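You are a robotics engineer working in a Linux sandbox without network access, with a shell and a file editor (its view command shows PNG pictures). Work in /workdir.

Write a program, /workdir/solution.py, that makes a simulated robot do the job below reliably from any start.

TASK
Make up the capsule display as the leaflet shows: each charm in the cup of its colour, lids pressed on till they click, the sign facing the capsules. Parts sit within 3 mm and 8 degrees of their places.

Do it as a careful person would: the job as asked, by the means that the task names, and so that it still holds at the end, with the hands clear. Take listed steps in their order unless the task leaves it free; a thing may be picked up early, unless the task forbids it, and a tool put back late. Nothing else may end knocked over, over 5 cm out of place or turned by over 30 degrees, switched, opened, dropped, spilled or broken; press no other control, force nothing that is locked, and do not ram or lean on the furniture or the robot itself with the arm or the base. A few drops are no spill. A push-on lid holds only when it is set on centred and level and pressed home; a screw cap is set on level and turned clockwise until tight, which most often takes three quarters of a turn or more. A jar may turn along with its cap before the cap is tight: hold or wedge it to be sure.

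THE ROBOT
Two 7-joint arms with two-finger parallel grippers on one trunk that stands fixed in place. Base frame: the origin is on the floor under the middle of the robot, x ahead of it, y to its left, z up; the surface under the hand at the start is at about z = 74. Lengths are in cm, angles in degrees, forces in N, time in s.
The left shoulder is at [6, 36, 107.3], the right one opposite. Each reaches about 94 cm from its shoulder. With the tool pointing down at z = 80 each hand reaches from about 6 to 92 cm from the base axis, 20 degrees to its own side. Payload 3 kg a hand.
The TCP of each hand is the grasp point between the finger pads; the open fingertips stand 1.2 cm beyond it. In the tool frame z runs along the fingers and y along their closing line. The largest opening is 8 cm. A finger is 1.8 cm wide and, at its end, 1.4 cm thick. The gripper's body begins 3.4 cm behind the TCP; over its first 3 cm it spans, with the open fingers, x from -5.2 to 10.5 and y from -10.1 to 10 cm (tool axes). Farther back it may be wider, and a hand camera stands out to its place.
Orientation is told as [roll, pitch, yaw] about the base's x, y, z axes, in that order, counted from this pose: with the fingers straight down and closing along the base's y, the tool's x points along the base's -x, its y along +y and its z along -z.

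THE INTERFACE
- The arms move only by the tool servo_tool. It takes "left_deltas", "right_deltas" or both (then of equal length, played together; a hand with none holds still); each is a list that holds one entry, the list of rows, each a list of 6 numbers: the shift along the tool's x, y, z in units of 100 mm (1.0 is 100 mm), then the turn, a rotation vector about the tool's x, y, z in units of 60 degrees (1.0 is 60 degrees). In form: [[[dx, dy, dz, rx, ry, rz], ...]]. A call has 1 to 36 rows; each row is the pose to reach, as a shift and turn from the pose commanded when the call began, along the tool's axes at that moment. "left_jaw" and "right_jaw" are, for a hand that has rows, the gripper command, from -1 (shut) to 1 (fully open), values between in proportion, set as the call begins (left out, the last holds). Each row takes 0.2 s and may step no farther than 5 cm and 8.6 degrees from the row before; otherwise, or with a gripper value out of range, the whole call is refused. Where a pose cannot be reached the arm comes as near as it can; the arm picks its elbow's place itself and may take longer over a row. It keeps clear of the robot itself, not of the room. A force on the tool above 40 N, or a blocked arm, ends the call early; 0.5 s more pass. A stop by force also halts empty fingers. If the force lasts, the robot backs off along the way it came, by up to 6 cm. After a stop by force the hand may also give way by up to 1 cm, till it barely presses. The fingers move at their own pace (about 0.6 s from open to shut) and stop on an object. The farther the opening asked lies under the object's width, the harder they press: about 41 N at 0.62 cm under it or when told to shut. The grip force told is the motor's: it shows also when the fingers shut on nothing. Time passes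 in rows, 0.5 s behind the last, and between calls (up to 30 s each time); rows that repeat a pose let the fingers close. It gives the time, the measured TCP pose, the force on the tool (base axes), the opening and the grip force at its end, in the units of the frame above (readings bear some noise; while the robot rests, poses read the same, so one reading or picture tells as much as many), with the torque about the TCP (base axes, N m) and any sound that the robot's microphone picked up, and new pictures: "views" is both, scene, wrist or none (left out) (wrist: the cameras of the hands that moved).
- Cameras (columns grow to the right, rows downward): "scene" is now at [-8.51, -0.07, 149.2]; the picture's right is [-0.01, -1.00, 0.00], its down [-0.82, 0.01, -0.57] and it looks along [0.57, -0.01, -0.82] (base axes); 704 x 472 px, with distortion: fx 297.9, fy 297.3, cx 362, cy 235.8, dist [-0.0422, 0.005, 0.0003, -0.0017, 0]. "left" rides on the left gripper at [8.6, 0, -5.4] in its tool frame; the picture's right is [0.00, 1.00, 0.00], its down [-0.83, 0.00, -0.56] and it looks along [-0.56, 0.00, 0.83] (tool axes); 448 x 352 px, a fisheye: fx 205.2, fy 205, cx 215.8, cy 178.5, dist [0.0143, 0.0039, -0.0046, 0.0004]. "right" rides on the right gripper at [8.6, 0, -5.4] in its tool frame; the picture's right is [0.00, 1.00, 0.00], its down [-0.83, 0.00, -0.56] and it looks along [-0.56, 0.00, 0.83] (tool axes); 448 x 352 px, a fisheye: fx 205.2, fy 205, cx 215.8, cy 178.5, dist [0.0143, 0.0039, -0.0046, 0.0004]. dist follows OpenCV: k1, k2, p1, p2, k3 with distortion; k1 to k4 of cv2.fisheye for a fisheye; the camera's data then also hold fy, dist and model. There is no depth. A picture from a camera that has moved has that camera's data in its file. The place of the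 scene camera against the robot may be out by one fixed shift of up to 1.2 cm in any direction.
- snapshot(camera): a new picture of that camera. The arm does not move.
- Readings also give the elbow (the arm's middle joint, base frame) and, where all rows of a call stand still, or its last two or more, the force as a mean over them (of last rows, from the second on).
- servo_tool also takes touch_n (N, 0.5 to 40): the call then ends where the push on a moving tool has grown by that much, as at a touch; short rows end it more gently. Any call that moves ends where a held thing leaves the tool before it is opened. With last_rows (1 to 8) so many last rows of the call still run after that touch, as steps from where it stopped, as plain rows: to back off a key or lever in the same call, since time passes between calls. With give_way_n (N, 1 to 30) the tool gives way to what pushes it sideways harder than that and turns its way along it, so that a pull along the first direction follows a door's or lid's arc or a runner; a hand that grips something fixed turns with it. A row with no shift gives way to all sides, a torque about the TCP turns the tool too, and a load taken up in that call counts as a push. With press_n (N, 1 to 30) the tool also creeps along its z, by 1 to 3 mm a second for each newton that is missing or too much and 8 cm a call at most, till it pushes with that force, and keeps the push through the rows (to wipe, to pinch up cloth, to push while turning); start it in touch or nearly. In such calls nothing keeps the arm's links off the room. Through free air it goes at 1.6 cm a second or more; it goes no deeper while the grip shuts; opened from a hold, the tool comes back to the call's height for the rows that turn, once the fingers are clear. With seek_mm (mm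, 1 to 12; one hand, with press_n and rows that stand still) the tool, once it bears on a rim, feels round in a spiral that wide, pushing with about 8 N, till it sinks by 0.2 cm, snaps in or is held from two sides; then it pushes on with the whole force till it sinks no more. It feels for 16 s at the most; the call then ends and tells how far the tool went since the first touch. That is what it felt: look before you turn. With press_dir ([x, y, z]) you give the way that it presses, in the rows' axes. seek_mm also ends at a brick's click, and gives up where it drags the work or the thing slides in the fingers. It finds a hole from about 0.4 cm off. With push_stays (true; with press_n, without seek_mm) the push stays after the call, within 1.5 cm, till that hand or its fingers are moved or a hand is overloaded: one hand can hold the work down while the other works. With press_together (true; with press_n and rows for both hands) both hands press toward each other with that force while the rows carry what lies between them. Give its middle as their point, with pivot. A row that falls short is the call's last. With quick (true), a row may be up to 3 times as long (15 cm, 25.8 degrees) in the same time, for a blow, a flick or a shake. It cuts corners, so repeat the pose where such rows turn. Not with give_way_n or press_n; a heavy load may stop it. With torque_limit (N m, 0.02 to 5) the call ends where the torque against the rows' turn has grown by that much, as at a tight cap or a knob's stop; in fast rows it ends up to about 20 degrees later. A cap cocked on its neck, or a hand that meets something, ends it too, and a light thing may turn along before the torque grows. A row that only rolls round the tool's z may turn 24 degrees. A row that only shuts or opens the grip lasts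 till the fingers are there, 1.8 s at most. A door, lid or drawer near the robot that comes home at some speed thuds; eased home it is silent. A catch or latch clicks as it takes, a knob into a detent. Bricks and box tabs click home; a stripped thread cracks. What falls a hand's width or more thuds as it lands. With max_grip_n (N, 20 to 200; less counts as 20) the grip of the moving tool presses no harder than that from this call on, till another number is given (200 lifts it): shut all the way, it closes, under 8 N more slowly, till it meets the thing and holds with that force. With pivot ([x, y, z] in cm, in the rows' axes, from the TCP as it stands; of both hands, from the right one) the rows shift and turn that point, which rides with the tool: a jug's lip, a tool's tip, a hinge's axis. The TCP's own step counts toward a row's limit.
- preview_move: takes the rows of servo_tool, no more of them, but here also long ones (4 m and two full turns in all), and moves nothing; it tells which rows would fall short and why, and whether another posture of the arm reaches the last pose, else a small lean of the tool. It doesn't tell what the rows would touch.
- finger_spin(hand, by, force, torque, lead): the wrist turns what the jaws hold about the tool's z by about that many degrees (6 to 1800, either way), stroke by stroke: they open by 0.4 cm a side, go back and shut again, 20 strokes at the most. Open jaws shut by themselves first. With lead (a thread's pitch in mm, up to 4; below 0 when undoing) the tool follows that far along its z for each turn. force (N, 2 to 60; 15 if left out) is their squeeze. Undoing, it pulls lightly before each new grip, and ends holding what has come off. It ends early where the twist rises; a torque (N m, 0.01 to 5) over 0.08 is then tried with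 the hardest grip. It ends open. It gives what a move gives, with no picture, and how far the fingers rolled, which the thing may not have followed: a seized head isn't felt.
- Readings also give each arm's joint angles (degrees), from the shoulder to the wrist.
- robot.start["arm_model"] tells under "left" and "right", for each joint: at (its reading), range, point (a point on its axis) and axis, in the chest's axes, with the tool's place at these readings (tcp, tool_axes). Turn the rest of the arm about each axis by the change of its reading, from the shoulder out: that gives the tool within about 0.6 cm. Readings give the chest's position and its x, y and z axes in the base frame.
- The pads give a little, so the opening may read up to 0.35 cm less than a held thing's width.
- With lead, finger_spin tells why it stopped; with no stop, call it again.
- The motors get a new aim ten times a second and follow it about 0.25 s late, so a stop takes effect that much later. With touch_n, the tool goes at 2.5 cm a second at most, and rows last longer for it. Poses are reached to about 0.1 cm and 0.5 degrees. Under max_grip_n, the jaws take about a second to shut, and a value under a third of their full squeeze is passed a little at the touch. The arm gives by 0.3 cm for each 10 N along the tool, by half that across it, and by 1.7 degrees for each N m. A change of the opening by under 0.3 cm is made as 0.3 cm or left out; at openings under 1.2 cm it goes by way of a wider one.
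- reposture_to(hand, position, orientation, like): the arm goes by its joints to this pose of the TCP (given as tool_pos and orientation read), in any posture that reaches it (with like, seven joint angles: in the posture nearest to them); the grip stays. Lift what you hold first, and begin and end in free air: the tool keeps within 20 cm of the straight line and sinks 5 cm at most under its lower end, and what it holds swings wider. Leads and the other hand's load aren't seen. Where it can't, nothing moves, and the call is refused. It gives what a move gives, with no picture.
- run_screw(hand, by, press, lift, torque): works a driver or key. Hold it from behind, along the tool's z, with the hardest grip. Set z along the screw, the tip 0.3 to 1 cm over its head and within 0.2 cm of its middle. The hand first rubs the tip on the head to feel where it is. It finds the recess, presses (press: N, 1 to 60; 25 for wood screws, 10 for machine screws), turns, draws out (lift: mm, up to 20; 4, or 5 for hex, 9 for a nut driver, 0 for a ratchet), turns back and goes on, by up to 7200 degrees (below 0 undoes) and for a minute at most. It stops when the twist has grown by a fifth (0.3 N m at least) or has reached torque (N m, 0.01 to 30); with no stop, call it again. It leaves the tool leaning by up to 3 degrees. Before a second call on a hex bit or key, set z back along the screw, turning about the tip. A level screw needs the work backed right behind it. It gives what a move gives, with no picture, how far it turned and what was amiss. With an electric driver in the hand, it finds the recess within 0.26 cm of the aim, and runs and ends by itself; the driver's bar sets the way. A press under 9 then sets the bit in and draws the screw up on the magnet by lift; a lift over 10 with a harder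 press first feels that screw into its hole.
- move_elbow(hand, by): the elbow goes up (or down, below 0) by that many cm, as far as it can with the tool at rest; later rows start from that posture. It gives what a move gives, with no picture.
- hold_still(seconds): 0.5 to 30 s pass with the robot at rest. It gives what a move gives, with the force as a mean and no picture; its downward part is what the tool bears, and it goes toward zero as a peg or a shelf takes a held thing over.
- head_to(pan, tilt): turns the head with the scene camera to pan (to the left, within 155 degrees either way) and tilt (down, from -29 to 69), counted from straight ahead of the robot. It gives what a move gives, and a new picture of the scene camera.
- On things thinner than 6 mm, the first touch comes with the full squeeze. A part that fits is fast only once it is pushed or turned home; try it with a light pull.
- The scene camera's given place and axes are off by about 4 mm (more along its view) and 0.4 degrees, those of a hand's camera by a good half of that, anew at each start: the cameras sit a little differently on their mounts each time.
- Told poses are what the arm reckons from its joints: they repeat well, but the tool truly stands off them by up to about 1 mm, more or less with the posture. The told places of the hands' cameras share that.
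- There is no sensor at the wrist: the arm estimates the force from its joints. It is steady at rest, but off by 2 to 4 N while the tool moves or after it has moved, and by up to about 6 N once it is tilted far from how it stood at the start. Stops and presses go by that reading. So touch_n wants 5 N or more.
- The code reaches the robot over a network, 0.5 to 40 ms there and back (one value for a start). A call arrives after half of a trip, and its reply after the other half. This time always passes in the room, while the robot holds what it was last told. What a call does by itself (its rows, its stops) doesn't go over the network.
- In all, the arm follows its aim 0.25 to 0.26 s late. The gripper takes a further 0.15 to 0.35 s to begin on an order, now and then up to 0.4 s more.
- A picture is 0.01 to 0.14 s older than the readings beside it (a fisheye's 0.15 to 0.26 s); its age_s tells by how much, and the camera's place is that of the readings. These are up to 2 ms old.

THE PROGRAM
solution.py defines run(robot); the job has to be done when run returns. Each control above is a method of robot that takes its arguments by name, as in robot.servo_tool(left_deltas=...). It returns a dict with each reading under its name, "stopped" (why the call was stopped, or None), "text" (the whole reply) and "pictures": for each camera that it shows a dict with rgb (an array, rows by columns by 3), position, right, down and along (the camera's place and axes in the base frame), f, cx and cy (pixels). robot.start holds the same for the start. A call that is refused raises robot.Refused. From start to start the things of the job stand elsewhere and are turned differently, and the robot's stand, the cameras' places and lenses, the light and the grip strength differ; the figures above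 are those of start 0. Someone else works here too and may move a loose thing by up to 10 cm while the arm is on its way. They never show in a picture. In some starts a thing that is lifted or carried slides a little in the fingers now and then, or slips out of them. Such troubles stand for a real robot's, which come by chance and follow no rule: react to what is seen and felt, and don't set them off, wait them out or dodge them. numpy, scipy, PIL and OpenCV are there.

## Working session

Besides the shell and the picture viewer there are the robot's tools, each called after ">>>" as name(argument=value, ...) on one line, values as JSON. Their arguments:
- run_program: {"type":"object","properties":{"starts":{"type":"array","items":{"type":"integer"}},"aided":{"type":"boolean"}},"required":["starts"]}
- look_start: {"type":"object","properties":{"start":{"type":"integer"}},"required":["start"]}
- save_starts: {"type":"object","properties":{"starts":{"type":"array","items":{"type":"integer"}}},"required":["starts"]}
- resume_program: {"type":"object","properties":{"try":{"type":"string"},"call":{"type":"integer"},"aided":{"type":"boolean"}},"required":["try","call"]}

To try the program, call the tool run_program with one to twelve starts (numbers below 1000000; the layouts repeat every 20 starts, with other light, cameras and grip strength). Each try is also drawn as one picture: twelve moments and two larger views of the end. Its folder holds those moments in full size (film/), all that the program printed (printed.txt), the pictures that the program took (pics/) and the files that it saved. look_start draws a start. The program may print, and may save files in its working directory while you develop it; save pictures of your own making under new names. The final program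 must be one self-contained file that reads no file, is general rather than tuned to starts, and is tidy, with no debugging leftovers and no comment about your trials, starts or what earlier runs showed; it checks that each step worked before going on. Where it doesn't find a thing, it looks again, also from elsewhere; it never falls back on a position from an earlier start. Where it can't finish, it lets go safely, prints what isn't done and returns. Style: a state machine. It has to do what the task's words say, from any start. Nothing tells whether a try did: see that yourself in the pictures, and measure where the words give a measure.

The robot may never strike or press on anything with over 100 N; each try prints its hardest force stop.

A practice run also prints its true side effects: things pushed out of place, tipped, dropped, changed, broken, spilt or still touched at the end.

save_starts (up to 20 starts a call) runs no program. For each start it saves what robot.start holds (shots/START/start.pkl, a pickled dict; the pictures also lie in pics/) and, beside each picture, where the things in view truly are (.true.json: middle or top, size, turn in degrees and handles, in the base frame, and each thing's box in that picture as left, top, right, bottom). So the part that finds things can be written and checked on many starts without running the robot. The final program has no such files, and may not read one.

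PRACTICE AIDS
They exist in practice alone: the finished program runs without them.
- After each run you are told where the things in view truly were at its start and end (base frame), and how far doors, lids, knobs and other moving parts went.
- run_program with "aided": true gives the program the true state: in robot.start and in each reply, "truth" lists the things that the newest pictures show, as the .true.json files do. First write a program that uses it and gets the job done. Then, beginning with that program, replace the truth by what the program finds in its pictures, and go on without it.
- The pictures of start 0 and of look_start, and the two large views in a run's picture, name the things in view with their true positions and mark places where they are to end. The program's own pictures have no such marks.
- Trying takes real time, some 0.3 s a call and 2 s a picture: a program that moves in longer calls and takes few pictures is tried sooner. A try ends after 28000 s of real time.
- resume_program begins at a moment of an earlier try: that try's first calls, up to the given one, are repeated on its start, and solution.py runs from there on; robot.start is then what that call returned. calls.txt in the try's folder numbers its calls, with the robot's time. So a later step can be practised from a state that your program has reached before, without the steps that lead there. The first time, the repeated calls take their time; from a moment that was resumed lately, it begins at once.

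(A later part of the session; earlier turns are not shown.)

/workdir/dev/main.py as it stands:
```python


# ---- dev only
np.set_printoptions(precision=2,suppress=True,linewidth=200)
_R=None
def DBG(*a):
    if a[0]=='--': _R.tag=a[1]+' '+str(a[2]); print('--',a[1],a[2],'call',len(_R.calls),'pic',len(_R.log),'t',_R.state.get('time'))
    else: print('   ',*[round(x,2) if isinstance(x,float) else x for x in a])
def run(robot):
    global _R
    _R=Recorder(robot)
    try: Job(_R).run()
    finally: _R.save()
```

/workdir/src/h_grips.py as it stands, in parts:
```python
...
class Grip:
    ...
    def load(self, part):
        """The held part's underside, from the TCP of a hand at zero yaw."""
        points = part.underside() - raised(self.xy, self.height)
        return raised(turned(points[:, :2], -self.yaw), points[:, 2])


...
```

>>> run_program(starts=[1,2,9], aided=true)

```text
start 1: the program ran to its end; ended at 365 s after 183 calls; force stops 0; side effects: none; picture: runs/009_start1/film.png
truly, at the start (base frame, cm): capsule display block middle [48.4, 5.6, 75.2], turned -91.0 degrees; capsule cup middle [36.8, -5.8, 75.3], turned 152.0 degrees; heart charm middle [29.7, -2.0, 74.6], turned 28.0 degrees; capsule cup middle [55.5, 24.4, 75.3], turned 69.0 degrees; star charm middle [36.7, 4.4, 74.6], turned 123.0 degrees; capsule cup middle [38.0, 27.3, 75.3], turned -179.0 degrees; dice charm middle [32.0, -17.4, 74.8], turned -58.0 degrees; capsule cup middle [60.5, 33.5, 75.3], turned 122.0 degrees; bear charm middle [53.6, 36.3, 74.6], turned 177.0 degrees; capsule sign middle [49.8, -22.9, 78.8], turned -74.0 degrees; capsule lid middle [39.1, -15.4, 75.3], turned -92.0 degrees; capsule lid middle [59.3, -11.7, 75.3], turned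 -105.0 degrees; capsule lid middle [29.2, -24.9, 75.3], turned 171.0 degrees; capsule lid middle [40.5, -25.9, 75.3], turned 87.0 degrees; bead loop middle [89.9, 29.5, 104.1], turned -86.0 degrees; sign rest middle [49.8, -22.9, 75.1], turned -74.0 degrees
truly, at the end (base frame, cm): capsule display block middle [48.4, 5.6, 75.2], turned -91.0 degrees; capsule cup middle [46.8, 15.8, 76.7], turned 151.0 degrees; heart charm middle [46.7, 15.5, 76.4], turned -90.0 degrees; capsule cup middle [46.7, 9.0, 76.7], turned 69.0 degrees; star charm middle [46.9, 8.9, 76.4], turned -91.0 degrees; capsule cup middle [46.6, 2.3, 76.7], turned -180.0 degrees; dice charm middle [46.8, 2.1, 76.6], turned -92.0 degrees; capsule cup middle [46.5, -4.5, 76.7], turned 121.0 degrees; bear charm middle [46.5, -4.7, 76.4], turned -89.0 degrees; capsule sign middle [49.8, -22.9, 78.8], turned -74.0 degrees; capsule lid middle [39.1, -15.4, 75.3], turned -92.0 degrees; capsule lid middle [59.3, -11.7, 75.3], turned -105.0 degrees; capsule lid middle [29.2, -24.9, 75.3], turned 171.0 degrees; capsule lid middle [40.5, -25.9, 75.3], turned 87.0 degrees; screw-on key ring middle [39.9, 46.5, 77.0], turned -90.0 degrees; star bead middle [40.0, 51.2, 75.4], turned -90.0 degrees
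rm', 'blue') call 138 pic 39 t 278.9
    move left Stance(grip=Grip(yaw=0, xy=(0, 0), height=2.1, width=1.7, force=20.0, penalty=0.0, pitch=0.0, play=1.5), yaw=np.float64(-55.1523205058196), room=2.0, merit=np.float64(-0.06128035611757734)) -91.58 2.0 None
-- take ('charm', 'blue') call 138 pic 39 t 278.9
    measure charm [ 30.61   2.49  74.     0.     0.   305.03] 0.98
    confirm [-0.01  0.04  0.    0.    0.    0.  ] 0.75
    gripped [ 0.08 -0.04  0.02] 1.66 15.6
-- carry ('charm', 'blue') call 147 pic 41 t 300.9
    carried [array([37.61, -1.25]), array([46.55,  2.25])] 80.9 None 1.66
-- drop_charm ('charm', 'blue') call 148 pic 41 t 304.9
    block [ 0.02 -0.09  0.    0.    0.    0.63] 0.97
    charm down [ 0.03 -0.03  0.08] None [-1.3, -0.3, -0.1]
-- choose ('charm', 'blue') call 155 pic 43 t 312.8
-- locate ('charm', 'green') call 155 pic 43 t 312.8
    measure charm [ 53.65  36.29  74.     0.     0.   179.94] 0.85
-- plan ('charm', 'green') call 157 pic 44 t 316.9
    move left Stance(grip=Grip(yaw=90, xy=(0, 0.1), height=1.9, width=2.0, force=20.0, penalty=0.0, pitch=0.0, play=1.5), yaw=np.float64(-90.05862499243852), room=2.0, merit=np.float64(-0.10006513888048725)) -0.95 1.45 None
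-- take ('charm', 'green') call 157 pic 44 t 316.9
    measure charm [ 53.65  36.29  74.     0.     0.   173.37] 0.73
    confirm [ 0.   -0.05  0.    0.    0.    0.  ] 0.65
    gripped [ 0.07 -0.03  0.12] 1.9 16.1
-- carry ('charm', 'green') call 165 pic 46 t 329.4
    carried [array([60.59,  2.34]), array([46.59, -4.66])] 80.7 None 1.9
-- drop_charm ('charm', 'green') call 167 pic 46 t 338.5
    block [ 0.02  0.01  0.    0.    0.   -0.12] 0.97
    charm down [ 0.06 -0.04  0.1 ] None [-0.6, 0.3, -0.1]
-- choose ('charm', 'green') call 174 pic 48 t 346.5
-- locate ('lid', 'pink') call 174 pic 48 t 346.5
    measure lid [ 59.19 -11.65  74.     0.     0.     0.  ] 0.35
    SETBACK not what it seemed
-- locate ('lid', 'pink') call 176 pic 49 t 349.1
    measure lid [ 39.02 -15.4   74.     0.     0.     0.  ] 0.43
    SETBACK not what it seemed
-- locate ('lid', 'pink') call 178 pic 50 t 352.2
    measure lid [ 59.24 -11.53  74.     0.     0.     0.  ] 0.38
    SETBACK not what it seemed
-- locate ('lid', 'pink') call 180 pic 51 t 355.7
    measure lid [20.54 10.84 74.    0.    0.    0.  ] 0.23
    SETBACK not what it seemed
-- give_up ('lid', 'pink') call 182 pic 52 t 360.5
Not done: [('lid', 'pink'), ('lid', 'yellow'), ('lid', 'blue'), ('lid', 'green'), ('sign', 'teal')]

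start 2: the program ran to its end; ended at 460 s after 235 calls; force stops 0; side effects: none; picture: runs/009_start2/film.png
truly, at the start (base frame, cm): capsule display block middle [55.2, 9.9, 75.2], turned 92.0 degrees; capsule cup middle [32.6, 42.1, 75.3], turned 158.0 degrees; heart charm middle [38.4, 19.8, 74.6], turned 26.0 degrees; capsule cup middle [39.8, 12.9, 75.3], turned 67.0 degrees; star charm middle [55.9, 29.3, 74.6], turned -173.0 degrees; capsule cup middle [31.3, 19.6, 75.3], turned 106.0 degrees; dice charm middle [38.2, 5.2, 74.8], turned 172.0 degrees; capsule cup middle [42.0, 34.7, 75.3], turned -91.0 degrees; bear charm middle [36.8, 28.7, 74.6], turned 13.0 degrees; capsule sign middle [57.8, -11.5, 78.8], turned -60.0 degrees; capsule lid middle [41.6, -17.9, 75.3], turned -59.0 degrees; capsule lid middle [37.2, -26.4, 75.3], turned 108.0 degrees; capsule lid middle [40.2, -0.7, 75.3], turned -60.0 degrees; capsule lid middle [34.2, -10.1, 75.3], turned 177.0 degrees; cracked bead middle [56.1, 46.6, 75.6], turned -95.0 degrees; sign rest middle [57.8, -11.5, 75.1], turned -60.0 degrees
truly, at the end (base frame, cm): capsule display block middle [55.2, 9.9, 75.2], turned 92.0 degrees; capsule cup middle [57.5, -0.1, 76.7], turned 160.0 degrees; capsule cup middle [57.3, 6.5, 76.7], turned 69.0 degrees; capsule cup middle [57.0, 13.4, 76.7], turned 89.0 degrees; dice charm middle [56.9, 13.4, 76.6], turned 93.0 degrees; capsule cup middle [56.6, 20.1, 76.7], turned -89.0 degrees; capsule sign middle [57.8, -11.5, 78.8], turned -60.0 degrees; capsule lid middle [57.3, 6.5, 78.9], turned -42.0 degrees; capsule lid middle [37.2, -26.4, 75.3], turned 108.0 degrees; capsule lid middle [57.5, -0.1, 78.9], turned -58.0 degrees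; capsule lid middle [34.2, -10.1, 75.3], turned 177.0 degrees; charm tin middle [49.5, -65.0, 74.8], turned -90.0 degrees
=(0, 0), height=1.45, width=4.7, force=30.0, penalty=0.0, pitch=0.0, play=1.5), yaw=np.float64(50.0), room=2.0, merit=np.float64(-0.13308801387418284)) 62.02 2.0 None
-- take ('lid', 'yellow') call 201 pic 56 t 392.9
    measure lid [ 41.63 -17.91  74.     0.     0.     0.  ] 0.85
    confirm [0.06 0.01 0.   0.   0.   0.  ] 0.67
    gripped [-0.12 -0.08  0.11] 4.27 26.1
-- carry ('lid', 'yellow') call 210 pic 58 t 414.3
    carried [array([45.13,  3.09]), array([57.09,  6.69])] 80.25 None 4.62
-- press_lid ('lid', 'yellow') call 211 pic 58 t 420.9
    block [ 0.1  -0.1   0.    0.    0.   -0.01] 1.0
    lid down [-0.03 -0.12  0.2 ] stopped in row 6 (left hand): the force on the tool changed by as much as was asked; the commanded pose now lies on the row's line, as far along as the tool got [-1.0, 0.5, 0.8]
    press 8 [ 0.01 -0.17  0.16] [-3.6, 1.0, 8.8] 4.62 
    press 15 [ 0.02 -0.17  0.15] [-3.9, 0.4, 13.5] 4.62 
    press 22 [-0.   -0.17  0.04] [-6.3, 2.0, 22.8] 4.62 
    press 30 [ 0.02 -0.19  0.03] [-8.4, 0.8, 30.0] 4.62 
-- choose ('lid', 'yellow') call 222 pic 60 t 435.4
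-- locate ('lid', 'blue') call 222 pic 60 t 435.4
    measure lid [ 34.24 -10.19  74.     0.     0.     0.  ] 0.82
-- plan ('lid', 'blue') call 224 pic 61 t 439.0
    move left Stance(grip=Grip(yaw=300, xy=(0, 0), height=1.45, width=4.7, force=30.0, penalty=0.0, pitch=0.0, play=1.5), yaw=np.float64(-60.0), room=2.0, merit=np.float64(-0.06666666666666667)) -57.99 2.0 None
-- take ('lid', 'blue') call 224 pic 61 t 439.0
    measure lid [ 34.26 -10.    74.     0.     0.     0.  ] 0.37
    SETBACK moved
-- locate ('lid', 'blue') call 226 pic 62 t 444.3
    measure lid [ 34.23 -10.02  74.     0.     0.     0.  ] 0.52
-- plan ('lid', 'blue') call 228 pic 63 t 446.5
    move left Stance(grip=Grip(yaw=300, xy=(0, 0), height=1.45, width=4.7, force=30.0, penalty=0.0, pitch=0.0, play=1.5), yaw=np.float64(-60.0), room=2.0, merit=np.float64(-0.06666666666666667)) -57.99 2.0 None
-- take ('lid', 'blue') call 228 pic 63 t 446.5
    measure lid [ 34.28 -10.    74.     0.     0.     0.  ] 0.33
    SETBACK moved
-- locate ('lid', 'blue') call 230 pic 64 t 448.7
    measure lid [34.23 -9.99 74.    0.    0.    0.  ] 0.47
    SETBACK not what it seemed
-- locate ('lid', 'blue') call 232 pic 65 t 450.8
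    measure lid [27.07 -4.15 74.    0.    0.    0.  ] 0.12
    SETBACK not what it seemed
-- give_up ('lid', 'blue') call 234 pic 66 t 453.5
Not done: [('lid', 'blue'), ('lid', 'green'), ('sign', 'teal')]

start 9: the program crashed; ended at 266 s after 133 calls; force stops 0; side effects: none; picture: runs/009_start9/film.png
truly, at the start (base frame, cm): capsule display block middle [49.5, 6.0, 75.2], turned -90.0 degrees; capsule cup middle [41.3, 34.3, 75.3], turned 167.0 degrees; heart charm middle [27.9, 5.1, 74.6], turned 4.0 degrees; capsule cup middle [36.1, 13.3, 75.3], turned 99.0 degrees; star charm middle [61.5, 8.2, 74.6], turned 176.0 degrees; capsule cup middle [37.9, 21.5, 75.3], turned -94.0 degrees; dice charm middle [28.2, 14.5, 74.8], turned 107.0 degrees; capsule cup middle [45.8, 25.7, 75.3], turned -18.0 degrees; bear charm middle [27.0, 21.7, 74.6], turned 9.0 degrees; capsule sign middle [46.9, -19.2, 78.8], turned -70.0 degrees; capsule lid middle [28.3, -14.1, 75.3], turned -152.0 degrees; capsule lid middle [59.9, -12.5, 75.3], turned -90.0 degrees; capsule lid middle [36.1, 2.8, 75.3], turned -37.0 degrees; capsule lid middle [36.6, -28.1, 75.3], turned 163.0 degrees; cracked bead middle [51.1, 46.6, 75.6], turned -95.0 degrees; bead loop middle [89.9, 38.5, 104.1], turned -91.0 degrees
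truly, at the end (base frame, cm): capsule display block middle [49.5, 6.0, 75.2], turned -90.0 degrees; capsule cup middle [47.8, 16.3, 76.7], turned 166.0 degrees; heart charm middle [48.4, 16.1, 76.9], turned -89.0 degrees; capsule cup middle [47.7, 9.5, 76.7], turned 98.0 degrees; star charm middle [47.6, 9.8, 76.4], turned -90.0 degrees; capsule cup middle [47.6, 2.7, 76.7], turned -84.0 degrees; dice charm middle [28.2, 14.5, 74.8], turned 107.0 degrees; capsule cup middle [47.7, -4.2, 76.7], turned -18.0 degrees; bear charm middle [27.0, 21.7, 74.6], turned 9.0 degrees; capsule sign middle [46.9, -19.2, 78.8], turned -70.0 degrees; capsule lid middle [28.3, -14.1, 75.3], turned -152.0 degrees; capsule lid middle [59.9, -12.5, 75.3], turned -90.0 degrees; capsule lid middle [36.1, 2.8, 75.3], turned -37.0 degrees; capsule lid middle [36.6, -28.1, 75.3], turned 163.0 degrees; screw-on key ring middle [39.9, 46.5, 77.0], turned -90.0 degrees; star bead middle [40.0, 51.2, 75.4], turned -90.0 degrees
-- take ('charm', 'yellow') call 105 pic 31 t 210.4
    measure charm [ 61.44   8.36  74.     0.     0.   175.86] 0.9
    confirm [ 0.08 -0.05  0.    0.    0.    0.  ] 0.91
    gripped [-0.22  0.07 -0.05] 2.18 16.9
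-- carry ('charm', 'yellow') call 114 pic 33 t 236.0
    carried [array([61.72,  8.24]), array([47.72,  9.37])] 80.7 None 2.18
-- drop_charm ('charm', 'yellow') call 115 pic 33 t 240.4
    block [0.06 0.1  0.   0.   0.   0.41] 1.0
    charm down [-0.28  0.08 -0.02] None [0.4, 0.0, -0.4]
-- choose ('charm', 'yellow') call 122 pic 35 t 248.7
-- locate ('charm', 'blue') call 122 pic 35 t 248.7
    measure charm [ 28.12  14.54  74.     0.     0.   107.54] 1.0
-- plan ('charm', 'blue') call 124 pic 36 t 251.8
    move left Stance(grip=Grip(yaw=90, xy=(0, 0), height=2.1, width=1.7, force=20.0, penalty=0.0, pitch=0.0, play=1.5), yaw=np.float64(-162.4579975522069), room=2.0, merit=np.float64(-0.18050888616911878)) -0.15 1.75 None
-- take ('charm', 'blue') call 124 pic 36 t 251.8
    measure charm [ 28.15  14.06  74.     0.     0.   457.53] 0.77
    confirm [-0.15  0.47  0.    0.    0.    0.  ] 0.62
Traceback (most recent call last):
  File "solution.py", line 1386, in run
    try: Job(_R).run()
         ~~~~~~~~~~~^^
  File "solution.py", line 1040, in run
    state = state()
  File "solution.py", line 1225, in take
    if arm.go(raised(tcp[:2], above), step=3.0) or arm.go(tcp, step=0.5, hold=1, touch_n=7.0):
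                                                   ~~~~~~^^^^^^^^^^^^^^^^^^^^^^^^^^^^^^^^^^^^
  File "solution.py", line 744, in go
    return self.follow([(pos, self.aim[1] if axes is None else axes)], **options)
           ~~~~~~~~~~~^^^^^^^^^^^^^^^^^^^^^^^^^^^^^^^^^^^^^^^^^^^^^^^^^^^^^^^^^^^
  File "solution.py", line 725, in follow
    stopped = self._play(rows[first:first + 36], options)
  File "solution.py", line 734, in _play
    reply = self.robot.servo_tool(**{f"{self.side}_deltas": [np.array(deltas).tolist()]}, **options)
  File "solution.py", line 1354, in call
    rep=f(**kw)
Refused: row 1 steps farther than a row can; nothing moved
```

```bash
cd /workdir && cut -c1-150 runs/009_start9/printed.txt | grep -v '^--\|move\|carried' | head -50; python - <<'E'
import pickle,numpy as np
st,calls=pickle.load(open('/workdir/runs/009_start9/calls.pkl','rb'))
for i in range(124,len(calls)):
    n,k,r=calls[i]
    d=k.get('left_deltas')
    print(i,n,len(d[0]) if d else '',np.round(d[0][-1],3) if d else '',r.get('left_tool_pos'),r.get('left_orientation'),r.get('left_joint angles'),r['stopped'])
print(calls[130][2]['text'])
st,calls=pickle.load(open('/workdir/runs/009_start2/calls.pkl','rb'))
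for i in range(211,219): print(i,[l for l in calls[i][2]['text'].split('\n') if not l.startswith(('left_','right_','chest','head','time'))])
E
```

```text
    calib [(array([49.45,  6.03, 74.  ,  0.  ,  0.  , 89.94]), 0.4682383759004584), (array([ 49.45,   6.04,  74.  ,   0.  ,   0.  , 269.94]), 1.0)] [ 
    head [ 0.4   0.54 -0.62  0.03  0.11 -0.4 ]
    calib [(array([ 49.45,   6.01,  74.  ,   0.  ,   0.  , 269.97]), 1.0), (array([ 49.45,   6.01,  74.  ,   0.  ,   0.  , 449.99]), 0.463462804476629
    measure cup [41.28 34.36 74.    0.    0.    0.  ] 1.0
    measure cup [41.23 34.39 74.    0.    0.    0.  ] 1.0
    confirm [0.02 0.01 0.   0.   0.   0.  ] 0.98
    gripped [-0.04  0.02  0.  ] 4.51 16.9
    block [ 0.05 -0.01  0.    0.    0.   -0.09] 0.97
    cup down [-0.    0.08 -0.03] stopped in row 6 (left hand): the force on the tool changed by as much as was asked; the commanded pose now lies on t
    measure cup [36.11 13.36 74.    0.    0.    0.  ] 1.0
    measure cup [36.09 13.36 74.    0.    0.    0.  ] 1.0
    confirm [-0.01 -0.02  0.    0.    0.    0.  ] 0.98
    gripped [ 0.03 -0.06 -0.01] 4.59 17.8
    block [ 0.02  0.06  0.    0.    0.   -0.1 ] 0.92
    cup down [ 0.01 -0.01 -0.01] stopped in row 6 (left hand): the force on the tool changed by as much as was asked; the commanded pose now lies on t
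    measure cup [37.92 21.55 74.    0.    0.    0.  ] 1.0
    measure cup [37.89 21.58 74.    0.    0.    0.  ] 1.0
    confirm [0.02 0.02 0.   0.   0.   0.  ] 0.98
    gripped [ 0.01  0.03 -0.01] 4.59 17.6
    block [-0.03  0.01  0.    0.    0.    0.01] 0.94
    cup down [-0.03  0.04 -0.  ] stopped in row 6 (left hand): the force on the tool changed by as much as was asked; the commanded pose now lies on t
    measure cup [45.81 25.76 74.    0.    0.    0.  ] 0.95
    measure cup [45.79 25.76 74.    0.    0.    0.  ] 1.0
    confirm [-0.01  0.01  0.    0.    0.    0.  ] 1.0
    gripped [-0.01 -0.04 -0.03] 4.51 17.3
    block [-0.01 -0.04  0.    0.    0.    0.03] 0.99
    cup down [ 0.04  0.02 -0.03] stopped in row 6 (left hand): the force on the tool changed by as much as was asked; the commanded pose now lies on t
    measure charm [27.9   5.27 74.    0.    0.    3.07] 0.81
    measure charm [27.88  5.26 74.    0.    0.    3.92] 0.81
    confirm [0.08 0.03 0.   0.   0.   0.  ] 0.88
    gripped [-0.05  0.04  0.01] 2.11 20.8
    block [-0.11 -0.07  0.    0.    0.   -0.4 ] 1.0
    charm down [-0.04  0.03  0.01] None [-0.3, 0.1, 2.0]
    measure charm [ 61.49   8.37  74.     0.     0.   176.22] 1.0
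    measure charm [ 61.44   8.36  74.     0.     0.   175.86] 0.9
    confirm [ 0.08 -0.05  0.    0.    0.    0.  ] 0.91
    gripped [-0.22  0.07 -0.05] 2.18 16.9
    block [0.06 0.1  0.   0.   0.   0.41] 1.0
    charm down [-0.28  0.08 -0.02] None [0.4, 0.0, -0.4]
    measure charm [ 28.12  14.54  74.     0.     0.   107.54] 1.0
    measure charm [ 28.15  14.06  74.     0.     0.   457.53] 0.77
    confirm [-0.15  0.47  0.    0.    0.    0.  ] 0.62
Traceback (most recent call last):
  File "solution.py", line 1386, in run
    try: Job(_R).run()
         ~~~~~~~~~~~^^
124 servo_tool   [38.01, 52.94, 104.05] [0.1, -0.1, 0.0] [-72.0, -41.4, 41.8, 152.5, 29.4, 63.9, -52.0] None
125 servo_tool 30 [ 1.713 -4.075  2.35   0.     0.     2.708] [30.51, 34.78, 93.61] [-0.1, 0.2, -65.3] [-53.9, -98.5, 72.4, 173.7, 73.1, 100.3, -113.1] None
126 snapshot   None None None None
127 servo_tool 21 [-1.789e+00 -1.078e+00  1.517e+00 -4.000e-03 -1.000e-03  1.786e+00] [30.55, 34.13, 93.13] [-0.2, 0.1, -68.9] [-52.6, -98.6, 73.7, 173.8, 74.5, 100.5, -115.4] None
128 snapshot   None None None None
129 servo_tool 16 [-1.786 -0.947  0.    -0.004  0.002  1.726] [30.31, 32.28, 93.12] [-0.2, 0.2, -78.2] [-48.0, -98.7, 73.8, 173.9, 74.5, 100.4, -120.3] None
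130 servo_tool 8 [-1.745 -0.579  1.468  0.     0.     0.   ] [30.31, 32.28, 93.12] [-0.2, 0.2, -78.3] [-48.0, -98.7, 73.8, 173.8, 74.5, 100.4, -120.3] None
131 servo_tool 36 [-1.233 -0.406  1.199  0.     0.     0.   ] [30.34, 32.2, 93.12] [-0.2, 0.2, -78.3] [-47.9, -98.7, 73.8, 173.8, 74.5, 100.4, -120.2] None
time: 265.3
left_tool_pos: [30.31, 32.28, 93.12]
left_orientation: [-0.2, 0.2, -78.3]
left_force: [0.4, 1.0, 1.3]
left_torque: [-0.23, 0.04, -0.15]
left_grip_width: 4.55
left_finger_force: 0.1
left_joint angles: [-48.0, -98.7, 73.8, 173.8, 74.5, 100.4, -120.3]
left_elbow: [-9.29, 7.2, 104.81]
left hand out of reach, approached as far as the arm can: row 1 (row 1: the arm would meet the robot's body; short by 2.9 cm and 0.0 degrees)
right_tool_pos: [37.98, -52.98, 103.94]
right_orientation: [0.0, 0.1, 0.5]
right_force: [0.3, 0.3, -0.7]
right_torque: [0.06, 0.08, -0.21]
right_grip_width: 7.99
right_finger_force: 0.1
right_joint angles: [-142.0, 60.7, 122.2, 149.9, -48.7, 79.2, 11.9]
right_elbow: [-9.7, -57.1, 126.6]
left joints allow a turn about the tool's z of: [80.0, -230.0]
chest position: [-0.0, 0.01, 107.27]
chest axes: [[1.0, 0.0, 0.0], [0.0, 1.0, 0.0], [0.0, 0.0, 1.0]]
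head pan, tilt: [5.6, 56.8]
211 ['taken']
212 ["left joints allow a turn about the tool's z of: [260.0, -70.0]"]
213 ["left joints allow a turn about the tool's z of: [260.0, -70.0]", "stopped in row 6 (left hand): the force on the tool changed by as much as was asked; the commanded pose now lies on the row's line, as far along as the tool got"]
214 ["left joints allow a turn about the tool's z of: [260.0, -70.0]"]
215 ["left joints allow a turn about the tool's z of: [260.0, -70.0]"]
216 ["left joints allow a turn about the tool's z of: [260.0, -70.0]", 'heard: snap']
217 ["left joints allow a turn about the tool's z of: [260.0, -70.0]"]
218 ["left joints allow a turn about the tool's z of: [260.0, -70.0]"]
```

```bash
cd /workdir; ls; ls src dev runs; cat build.sh; wc -l src/*.py; cat src/a_head.py src/b_geom.py src/c_view.py
```

```text
build.sh
dev
pics
runs
shots
solution.py
src
start0
survey.py
survey.txt
v
dev:
base.py
cam.py
ds.py
e1.py
e2.py
e3.py
e4.py
e5.py
main.py
mont.py
mounts.pkl
rec.py
t_spot.py

runs:
002_start1
003_start0
004_start0
005_start0
006_start8
007_start25
008_start18
008_start36
008_start43
008_start51
008_start64
008_start9
009_start1
009_start2
009_start9

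src:
a_head.py
b_geom.py
c_view.py
d1_plan.py
d2_fit.py
d3_shapes.py
e_room.py
f_arm.py
g_bench.py
h_grips.py
i_job.py
#!/bin/bash
cd /workdir
if [ "$1" = final ]; then cat src/*.py dev/final_tail.py | grep -v '#DBG' > solution.py; else cat src/*.py dev/rec.py dev/main.py $@ > solution.py; fi
python -c "import ast;ast.parse(open('solution.py').read())" && python -m pyflakes solution.py 2>/dev/null | head; wc -l solution.py
   51 src/a_head.py
   48 src/b_geom.py
  105 src/c_view.py
  178 src/d1_plan.py
  136 src/d2_fit.py
   50 src/d3_shapes.py
   82 src/e_room.py
  125 src/f_arm.py
   97 src/g_bench.py
  146 src/h_grips.py
  325 src/i_job.py
 1343 total
"""Make up the capsule display as its leaflet shows: cups, charms, lids, sign.

Lengths are in cm and angles in degrees, in the robot's base frame unless said otherwise.
"""
import copy
import math
from collections import Counter
from dataclasses import dataclass, field
from functools import cached_property

import cv2
import numpy as np
from scipy import ndimage
from scipy.optimize import least_squares
from scipy.spatial.transform import Rotation

# ---------------------------------------------------------------------------- the kit
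TABLE_Z = 74.0
COLOURS = ("pink", "yellow", "blue", "green")   # the leaflet's order, along the block's x

# The block's x runs along the row of wells, its y from the wells to the sign's slot.
BLOCK_HALF, BLOCK_H = (14.2, 5.6), 2.5
BLOCK_Z = TABLE_Z + BLOCK_H
WELL_R, WELL_PITCH, WELL_Y, WELL_Z = 2.43, 6.8, -1.8, TABLE_Z + 1.4
SLOT_HALF, SLOT_Y, SLOT_Z = (5.11, 0.185), 3.8, TABLE_Z + 0.8

CUP_R, CUP_H = 2.35, 2.7
LID_R, LID_H = 2.4, 2.6
SEAT_Z = {"cup": WELL_Z, "charm": WELL_Z + 0.3, "lid": WELL_Z + 2.15}
SIGN_HALF, SIGN_H = (4.85, 0.15), 8.5
REST_HALF, REST_H, REST_SEAT = (4.0, 2.5), 2.2, 0.6
LEAFLET_WIDTH, LEAFLET_DEPTH, LEAFLET_H, LEAFLET_RISE = 42.0, 19.5, 26.5, 2.0
TRAY_H = 5.0
KIT_RADIUS = 56.0              # things farther from the block belong to other work
WORK_AREA = ((15.0, -62.0), (95.0, 72.0))

# ---------------------------------------------------------------------------- the robot
HANDS = ("left", "right")
TOOL_DOWN = np.diag([-1.0, 1.0, -1.0])
TIP = 1.2                      # the fingertips beyond the TCP
REACH = (23.0, 78.0)           # level distance from a shoulder that a hand pointing down works at
FINGER = ((1.25, 0.0, 1.4), (-0.6, 0.0, 1.5), (-2.2, 1.2, 2.7), (-3.6, 1.0, 2.8))   # z, inner and outer y
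FIELD = 0.45                   # cosine of the widest angle that a lens shows
BODY_SIGHT = np.array([0.38, 0.0, 1.0])   # a hand camera sees past its gripper's body on this side of a plane
LILAC = np.array([0.04, 0.14])
MOUNT_SPREAD = np.array([0.3, 0.3, 0.3, 0.3, 0.3, 0.3])
ROOM = 2.0                     # more room than this round a hand is of no use
CRUISE_Z = 85.6                # an empty hand at this height clears every loose thing
LOOK_AHEAD = 7.6               # with the TCP this far past a thing, the hand's camera looks straight down on it
CLEAR = 0.7                    # a moving hand and its load stay this far above things
PARK_Z = 104.0


# ---------------------------------------------------------------------------- geometry
def wrap(angle):
    return (angle + 180.0) % 360.0 - 180.0


def unit(vectors):
    return vectors / (np.linalg.norm(vectors, axis=-1, keepdims=True) + 1e-12)


def heading(angle):
    a = np.radians(angle)
    return np.stack([np.cos(a), np.sin(a)], -1)


def turned(xy, angle):
    """Plane points turned about the origin."""
    xy = np.asarray(xy, float)
    c, s = np.cos(np.radians(angle)), np.sin(np.radians(angle))
    return np.stack([c * xy[..., 0] - s * xy[..., 1], s * xy[..., 0] + c * xy[..., 1]], -1)


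def raised(xy, z):
    """Plane points given a height."""
    xy = np.asarray(xy, float)
    return np.concatenate([xy, np.broadcast_to(np.asarray(z, float)[..., None], xy.shape[:-1] + (1,))], -1)


def spin(vector):
    return Rotation.from_rotvec(vector, degrees=True).as_matrix()


def tool_axes(yaw, pitch=0.0):
    """The axes of a hand that points down, turned by yaw and leant about its closing line."""
    return spin([0, 0, yaw]) @ spin([0, pitch, 0]) @ TOOL_DOWN


def circle(radius, count):
    return radius * heading(np.arange(count) * 360.0 / count)


def grid(xs, ys, z):
    return np.array([(x, y, z) for x in xs for y in ys], float)


def disc(radius):
    return cv2.getStructuringElement(cv2.MORPH_ELLIPSE, (2 * round(radius) + 1,) * 2)


# ---------------------------------------------------------------------------- cameras
class View:
    """A picture together with the lens and the place of the camera that took it."""

    def __init__(self, picture, tool=None):
        self.rgb = picture["rgb"]
        self.soft = cv2.GaussianBlur(self.rgb.astype(np.float32), (0, 0), 0.7)
        self.size = np.array(self.rgb.shape[1::-1])
        self.focal = np.array([picture["f"], picture.get("fy", picture["f"])], float)
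        self.centre = np.array([picture["cx"], picture["cy"]], float)
        self.dist = np.array(picture.get("dist", np.zeros(5)), float)
        self.fisheye = picture.get("model") == "fisheye"
        self.tool = tool
        told = np.column_stack([picture["right"], picture["down"], picture["along"]])
        self.told = np.array(picture["position"], float), Rotation.from_matrix(told).as_matrix()
        self.pos, self.axes = self.told
        self.hidden = np.zeros(self.size[::-1], bool)
        if tool is not None:
            pos, axes, width = tool
            joints = [[(x, side * (width / 2 + y), z) for z, *ys in FINGER[k:k + 2] for y in ys for x in (-1.0, 1.0)]
                      for side in (1, -1) for k in range(len(FINGER) - 1)]
            self.hidden = self.without(pos + np.array(joints) @ axes.T).hidden

    def remount(self, error):
        """Apply the camera's mounting error: a shift and a turn in its own axes."""
        self.pos = self.told[0] + self.told[1] @ error[:3]
        self.axes = self.told[1] @ spin(error[3:])
        return self

    def project(self, points):
        q = (np.asarray(points, float) - self.pos) @ self.axes
        x, y, z, k = q[..., 0], q[..., 1], q[..., 2], self.dist
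        if self.fisheye:
            r = np.hypot(x, y) + 1e-9
            t = np.arctan2(r, z)
            scale = t * np.polyval([k[3], k[2], k[1], k[0], 1], np.minimum(t, 1.6) ** 2) / r
            return np.stack([x * scale, y * scale], -1) * self.focal + self.centre
        x, y = x / np.maximum(z, 1e-3), y / np.maximum(z, 1e-3)
        r2 = np.minimum(x * x + y * y, 4.0)
        scale = np.polyval([k[4], k[1], k[0], 1], r2)
        return np.stack([x * scale + 2 * k[2] * x * y + k[3] * (r2 + 2 * x * x),
                         y * scale + k[2] * (r2 + 2 * y * y) + 2 * k[3] * x * y], -1) * self.focal + self.centre

    def rays(self, pixels):
        m, k = (np.asarray(pixels, float) - self.centre) / self.focal, self.dist
        if self.fisheye:
            r = np.linalg.norm(m, axis=-1, keepdims=True) + 1e-9
            t = r
            for _ in range(5):
                t = r / np.polyval([k[3], k[2], k[1], k[0], 1], t * t)
            q = np.concatenate([m * np.sin(t) / r, np.cos(t)], -1)
        else:
            q = raised(cv2.undistortPoints(m.reshape(-1, 1, 2), np.eye(3), k).reshape(m.shape), 1.0)
            q /= np.linalg.norm(q, axis=-1, keepdims=True)
        return q @ self.axes.T

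    def on_level(self, pixels, z):
        """Where the rays through these pixels meet the level plane at z."""
        rays = self.rays(pixels)
        reach = (z - self.pos[2]) / np.minimum(rays[..., 2:], -1e-3)
        return (self.pos + rays * reach)[..., :2]

    def shows(self, points):
        """Whether the points fall into the picture, clear of the camera's own hand."""
        points = np.asarray(points, float)
        pixels, rays = self.project(points), points - self.pos
        ahead = rays @ self.axes[:, 2] / np.linalg.norm(rays, axis=-1)
        shown = np.all((pixels >= 3) & (pixels <= self.size - 4), -1) & (ahead > FIELD)
        cell = np.clip(np.rint(pixels).astype(int), 0, self.size - 1)
        shown &= ~self.hidden[cell[..., 1], cell[..., 0]]
        return shown if self.tool is None else shown & (rays @ self.tool[1] @ BODY_SIGHT > 0)

    def without(self, solids):
        """The same view with the convex solids, each given by points on it, masked out."""
        mask = np.zeros(self.size[::-1], np.uint8)
        for points in solids:
            pixels = np.clip(self.project(points), -2000, 2000)
            cv2.fillConvexPoly(mask, cv2.convexHull(pixels.reshape(-1, 2).astype(np.int32)), 1)
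        view = copy.copy(self)
        view.hidden = self.hidden | (cv2.dilate(mask, disc(3)) > 0)
        return view

    @cached_property
    def tint(self):
        """Each pixel's colour against the table's, as logarithms of red and blue over green."""
        logs = np.log(self.soft + 15.0)
        tint = logs[..., ::2] - logs[..., 1:2]
        some = cv2.blur(tint, (5, 5))[::3, ::3][logs[::3, ::3, 1] > np.log(65.0)]
        some = some[(some[:, 0] > -0.08) & (some.sum(1) > 0.09) & (np.abs(some - LILAC).max(1) < 0.15)]
        table = np.median(some, 0) if len(some) > 200 else LILAC
        for _ in range(4):
            near = some[np.linalg.norm(some - table, axis=1) < 0.04]
            table = near.mean(0) if len(near) > 200 else table
        return (tint - table).astype(np.float32)

    def mix(self, name):
        return cv2.transform(self.soft, np.array([MIXES[name]]))

    def sample(self, image, pixels):
        pixels = np.asarray(pixels, np.float32)
        flat = pixels.reshape(-1, pixels.shape[-2], 2)
        values = cv2.remap(image, flat, None, cv2.INTER_LINEAR, borderMode=cv2.BORDER_REPLICATE)
        return values.reshape(pixels.shape[:-1] + image.shape[2:])
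```

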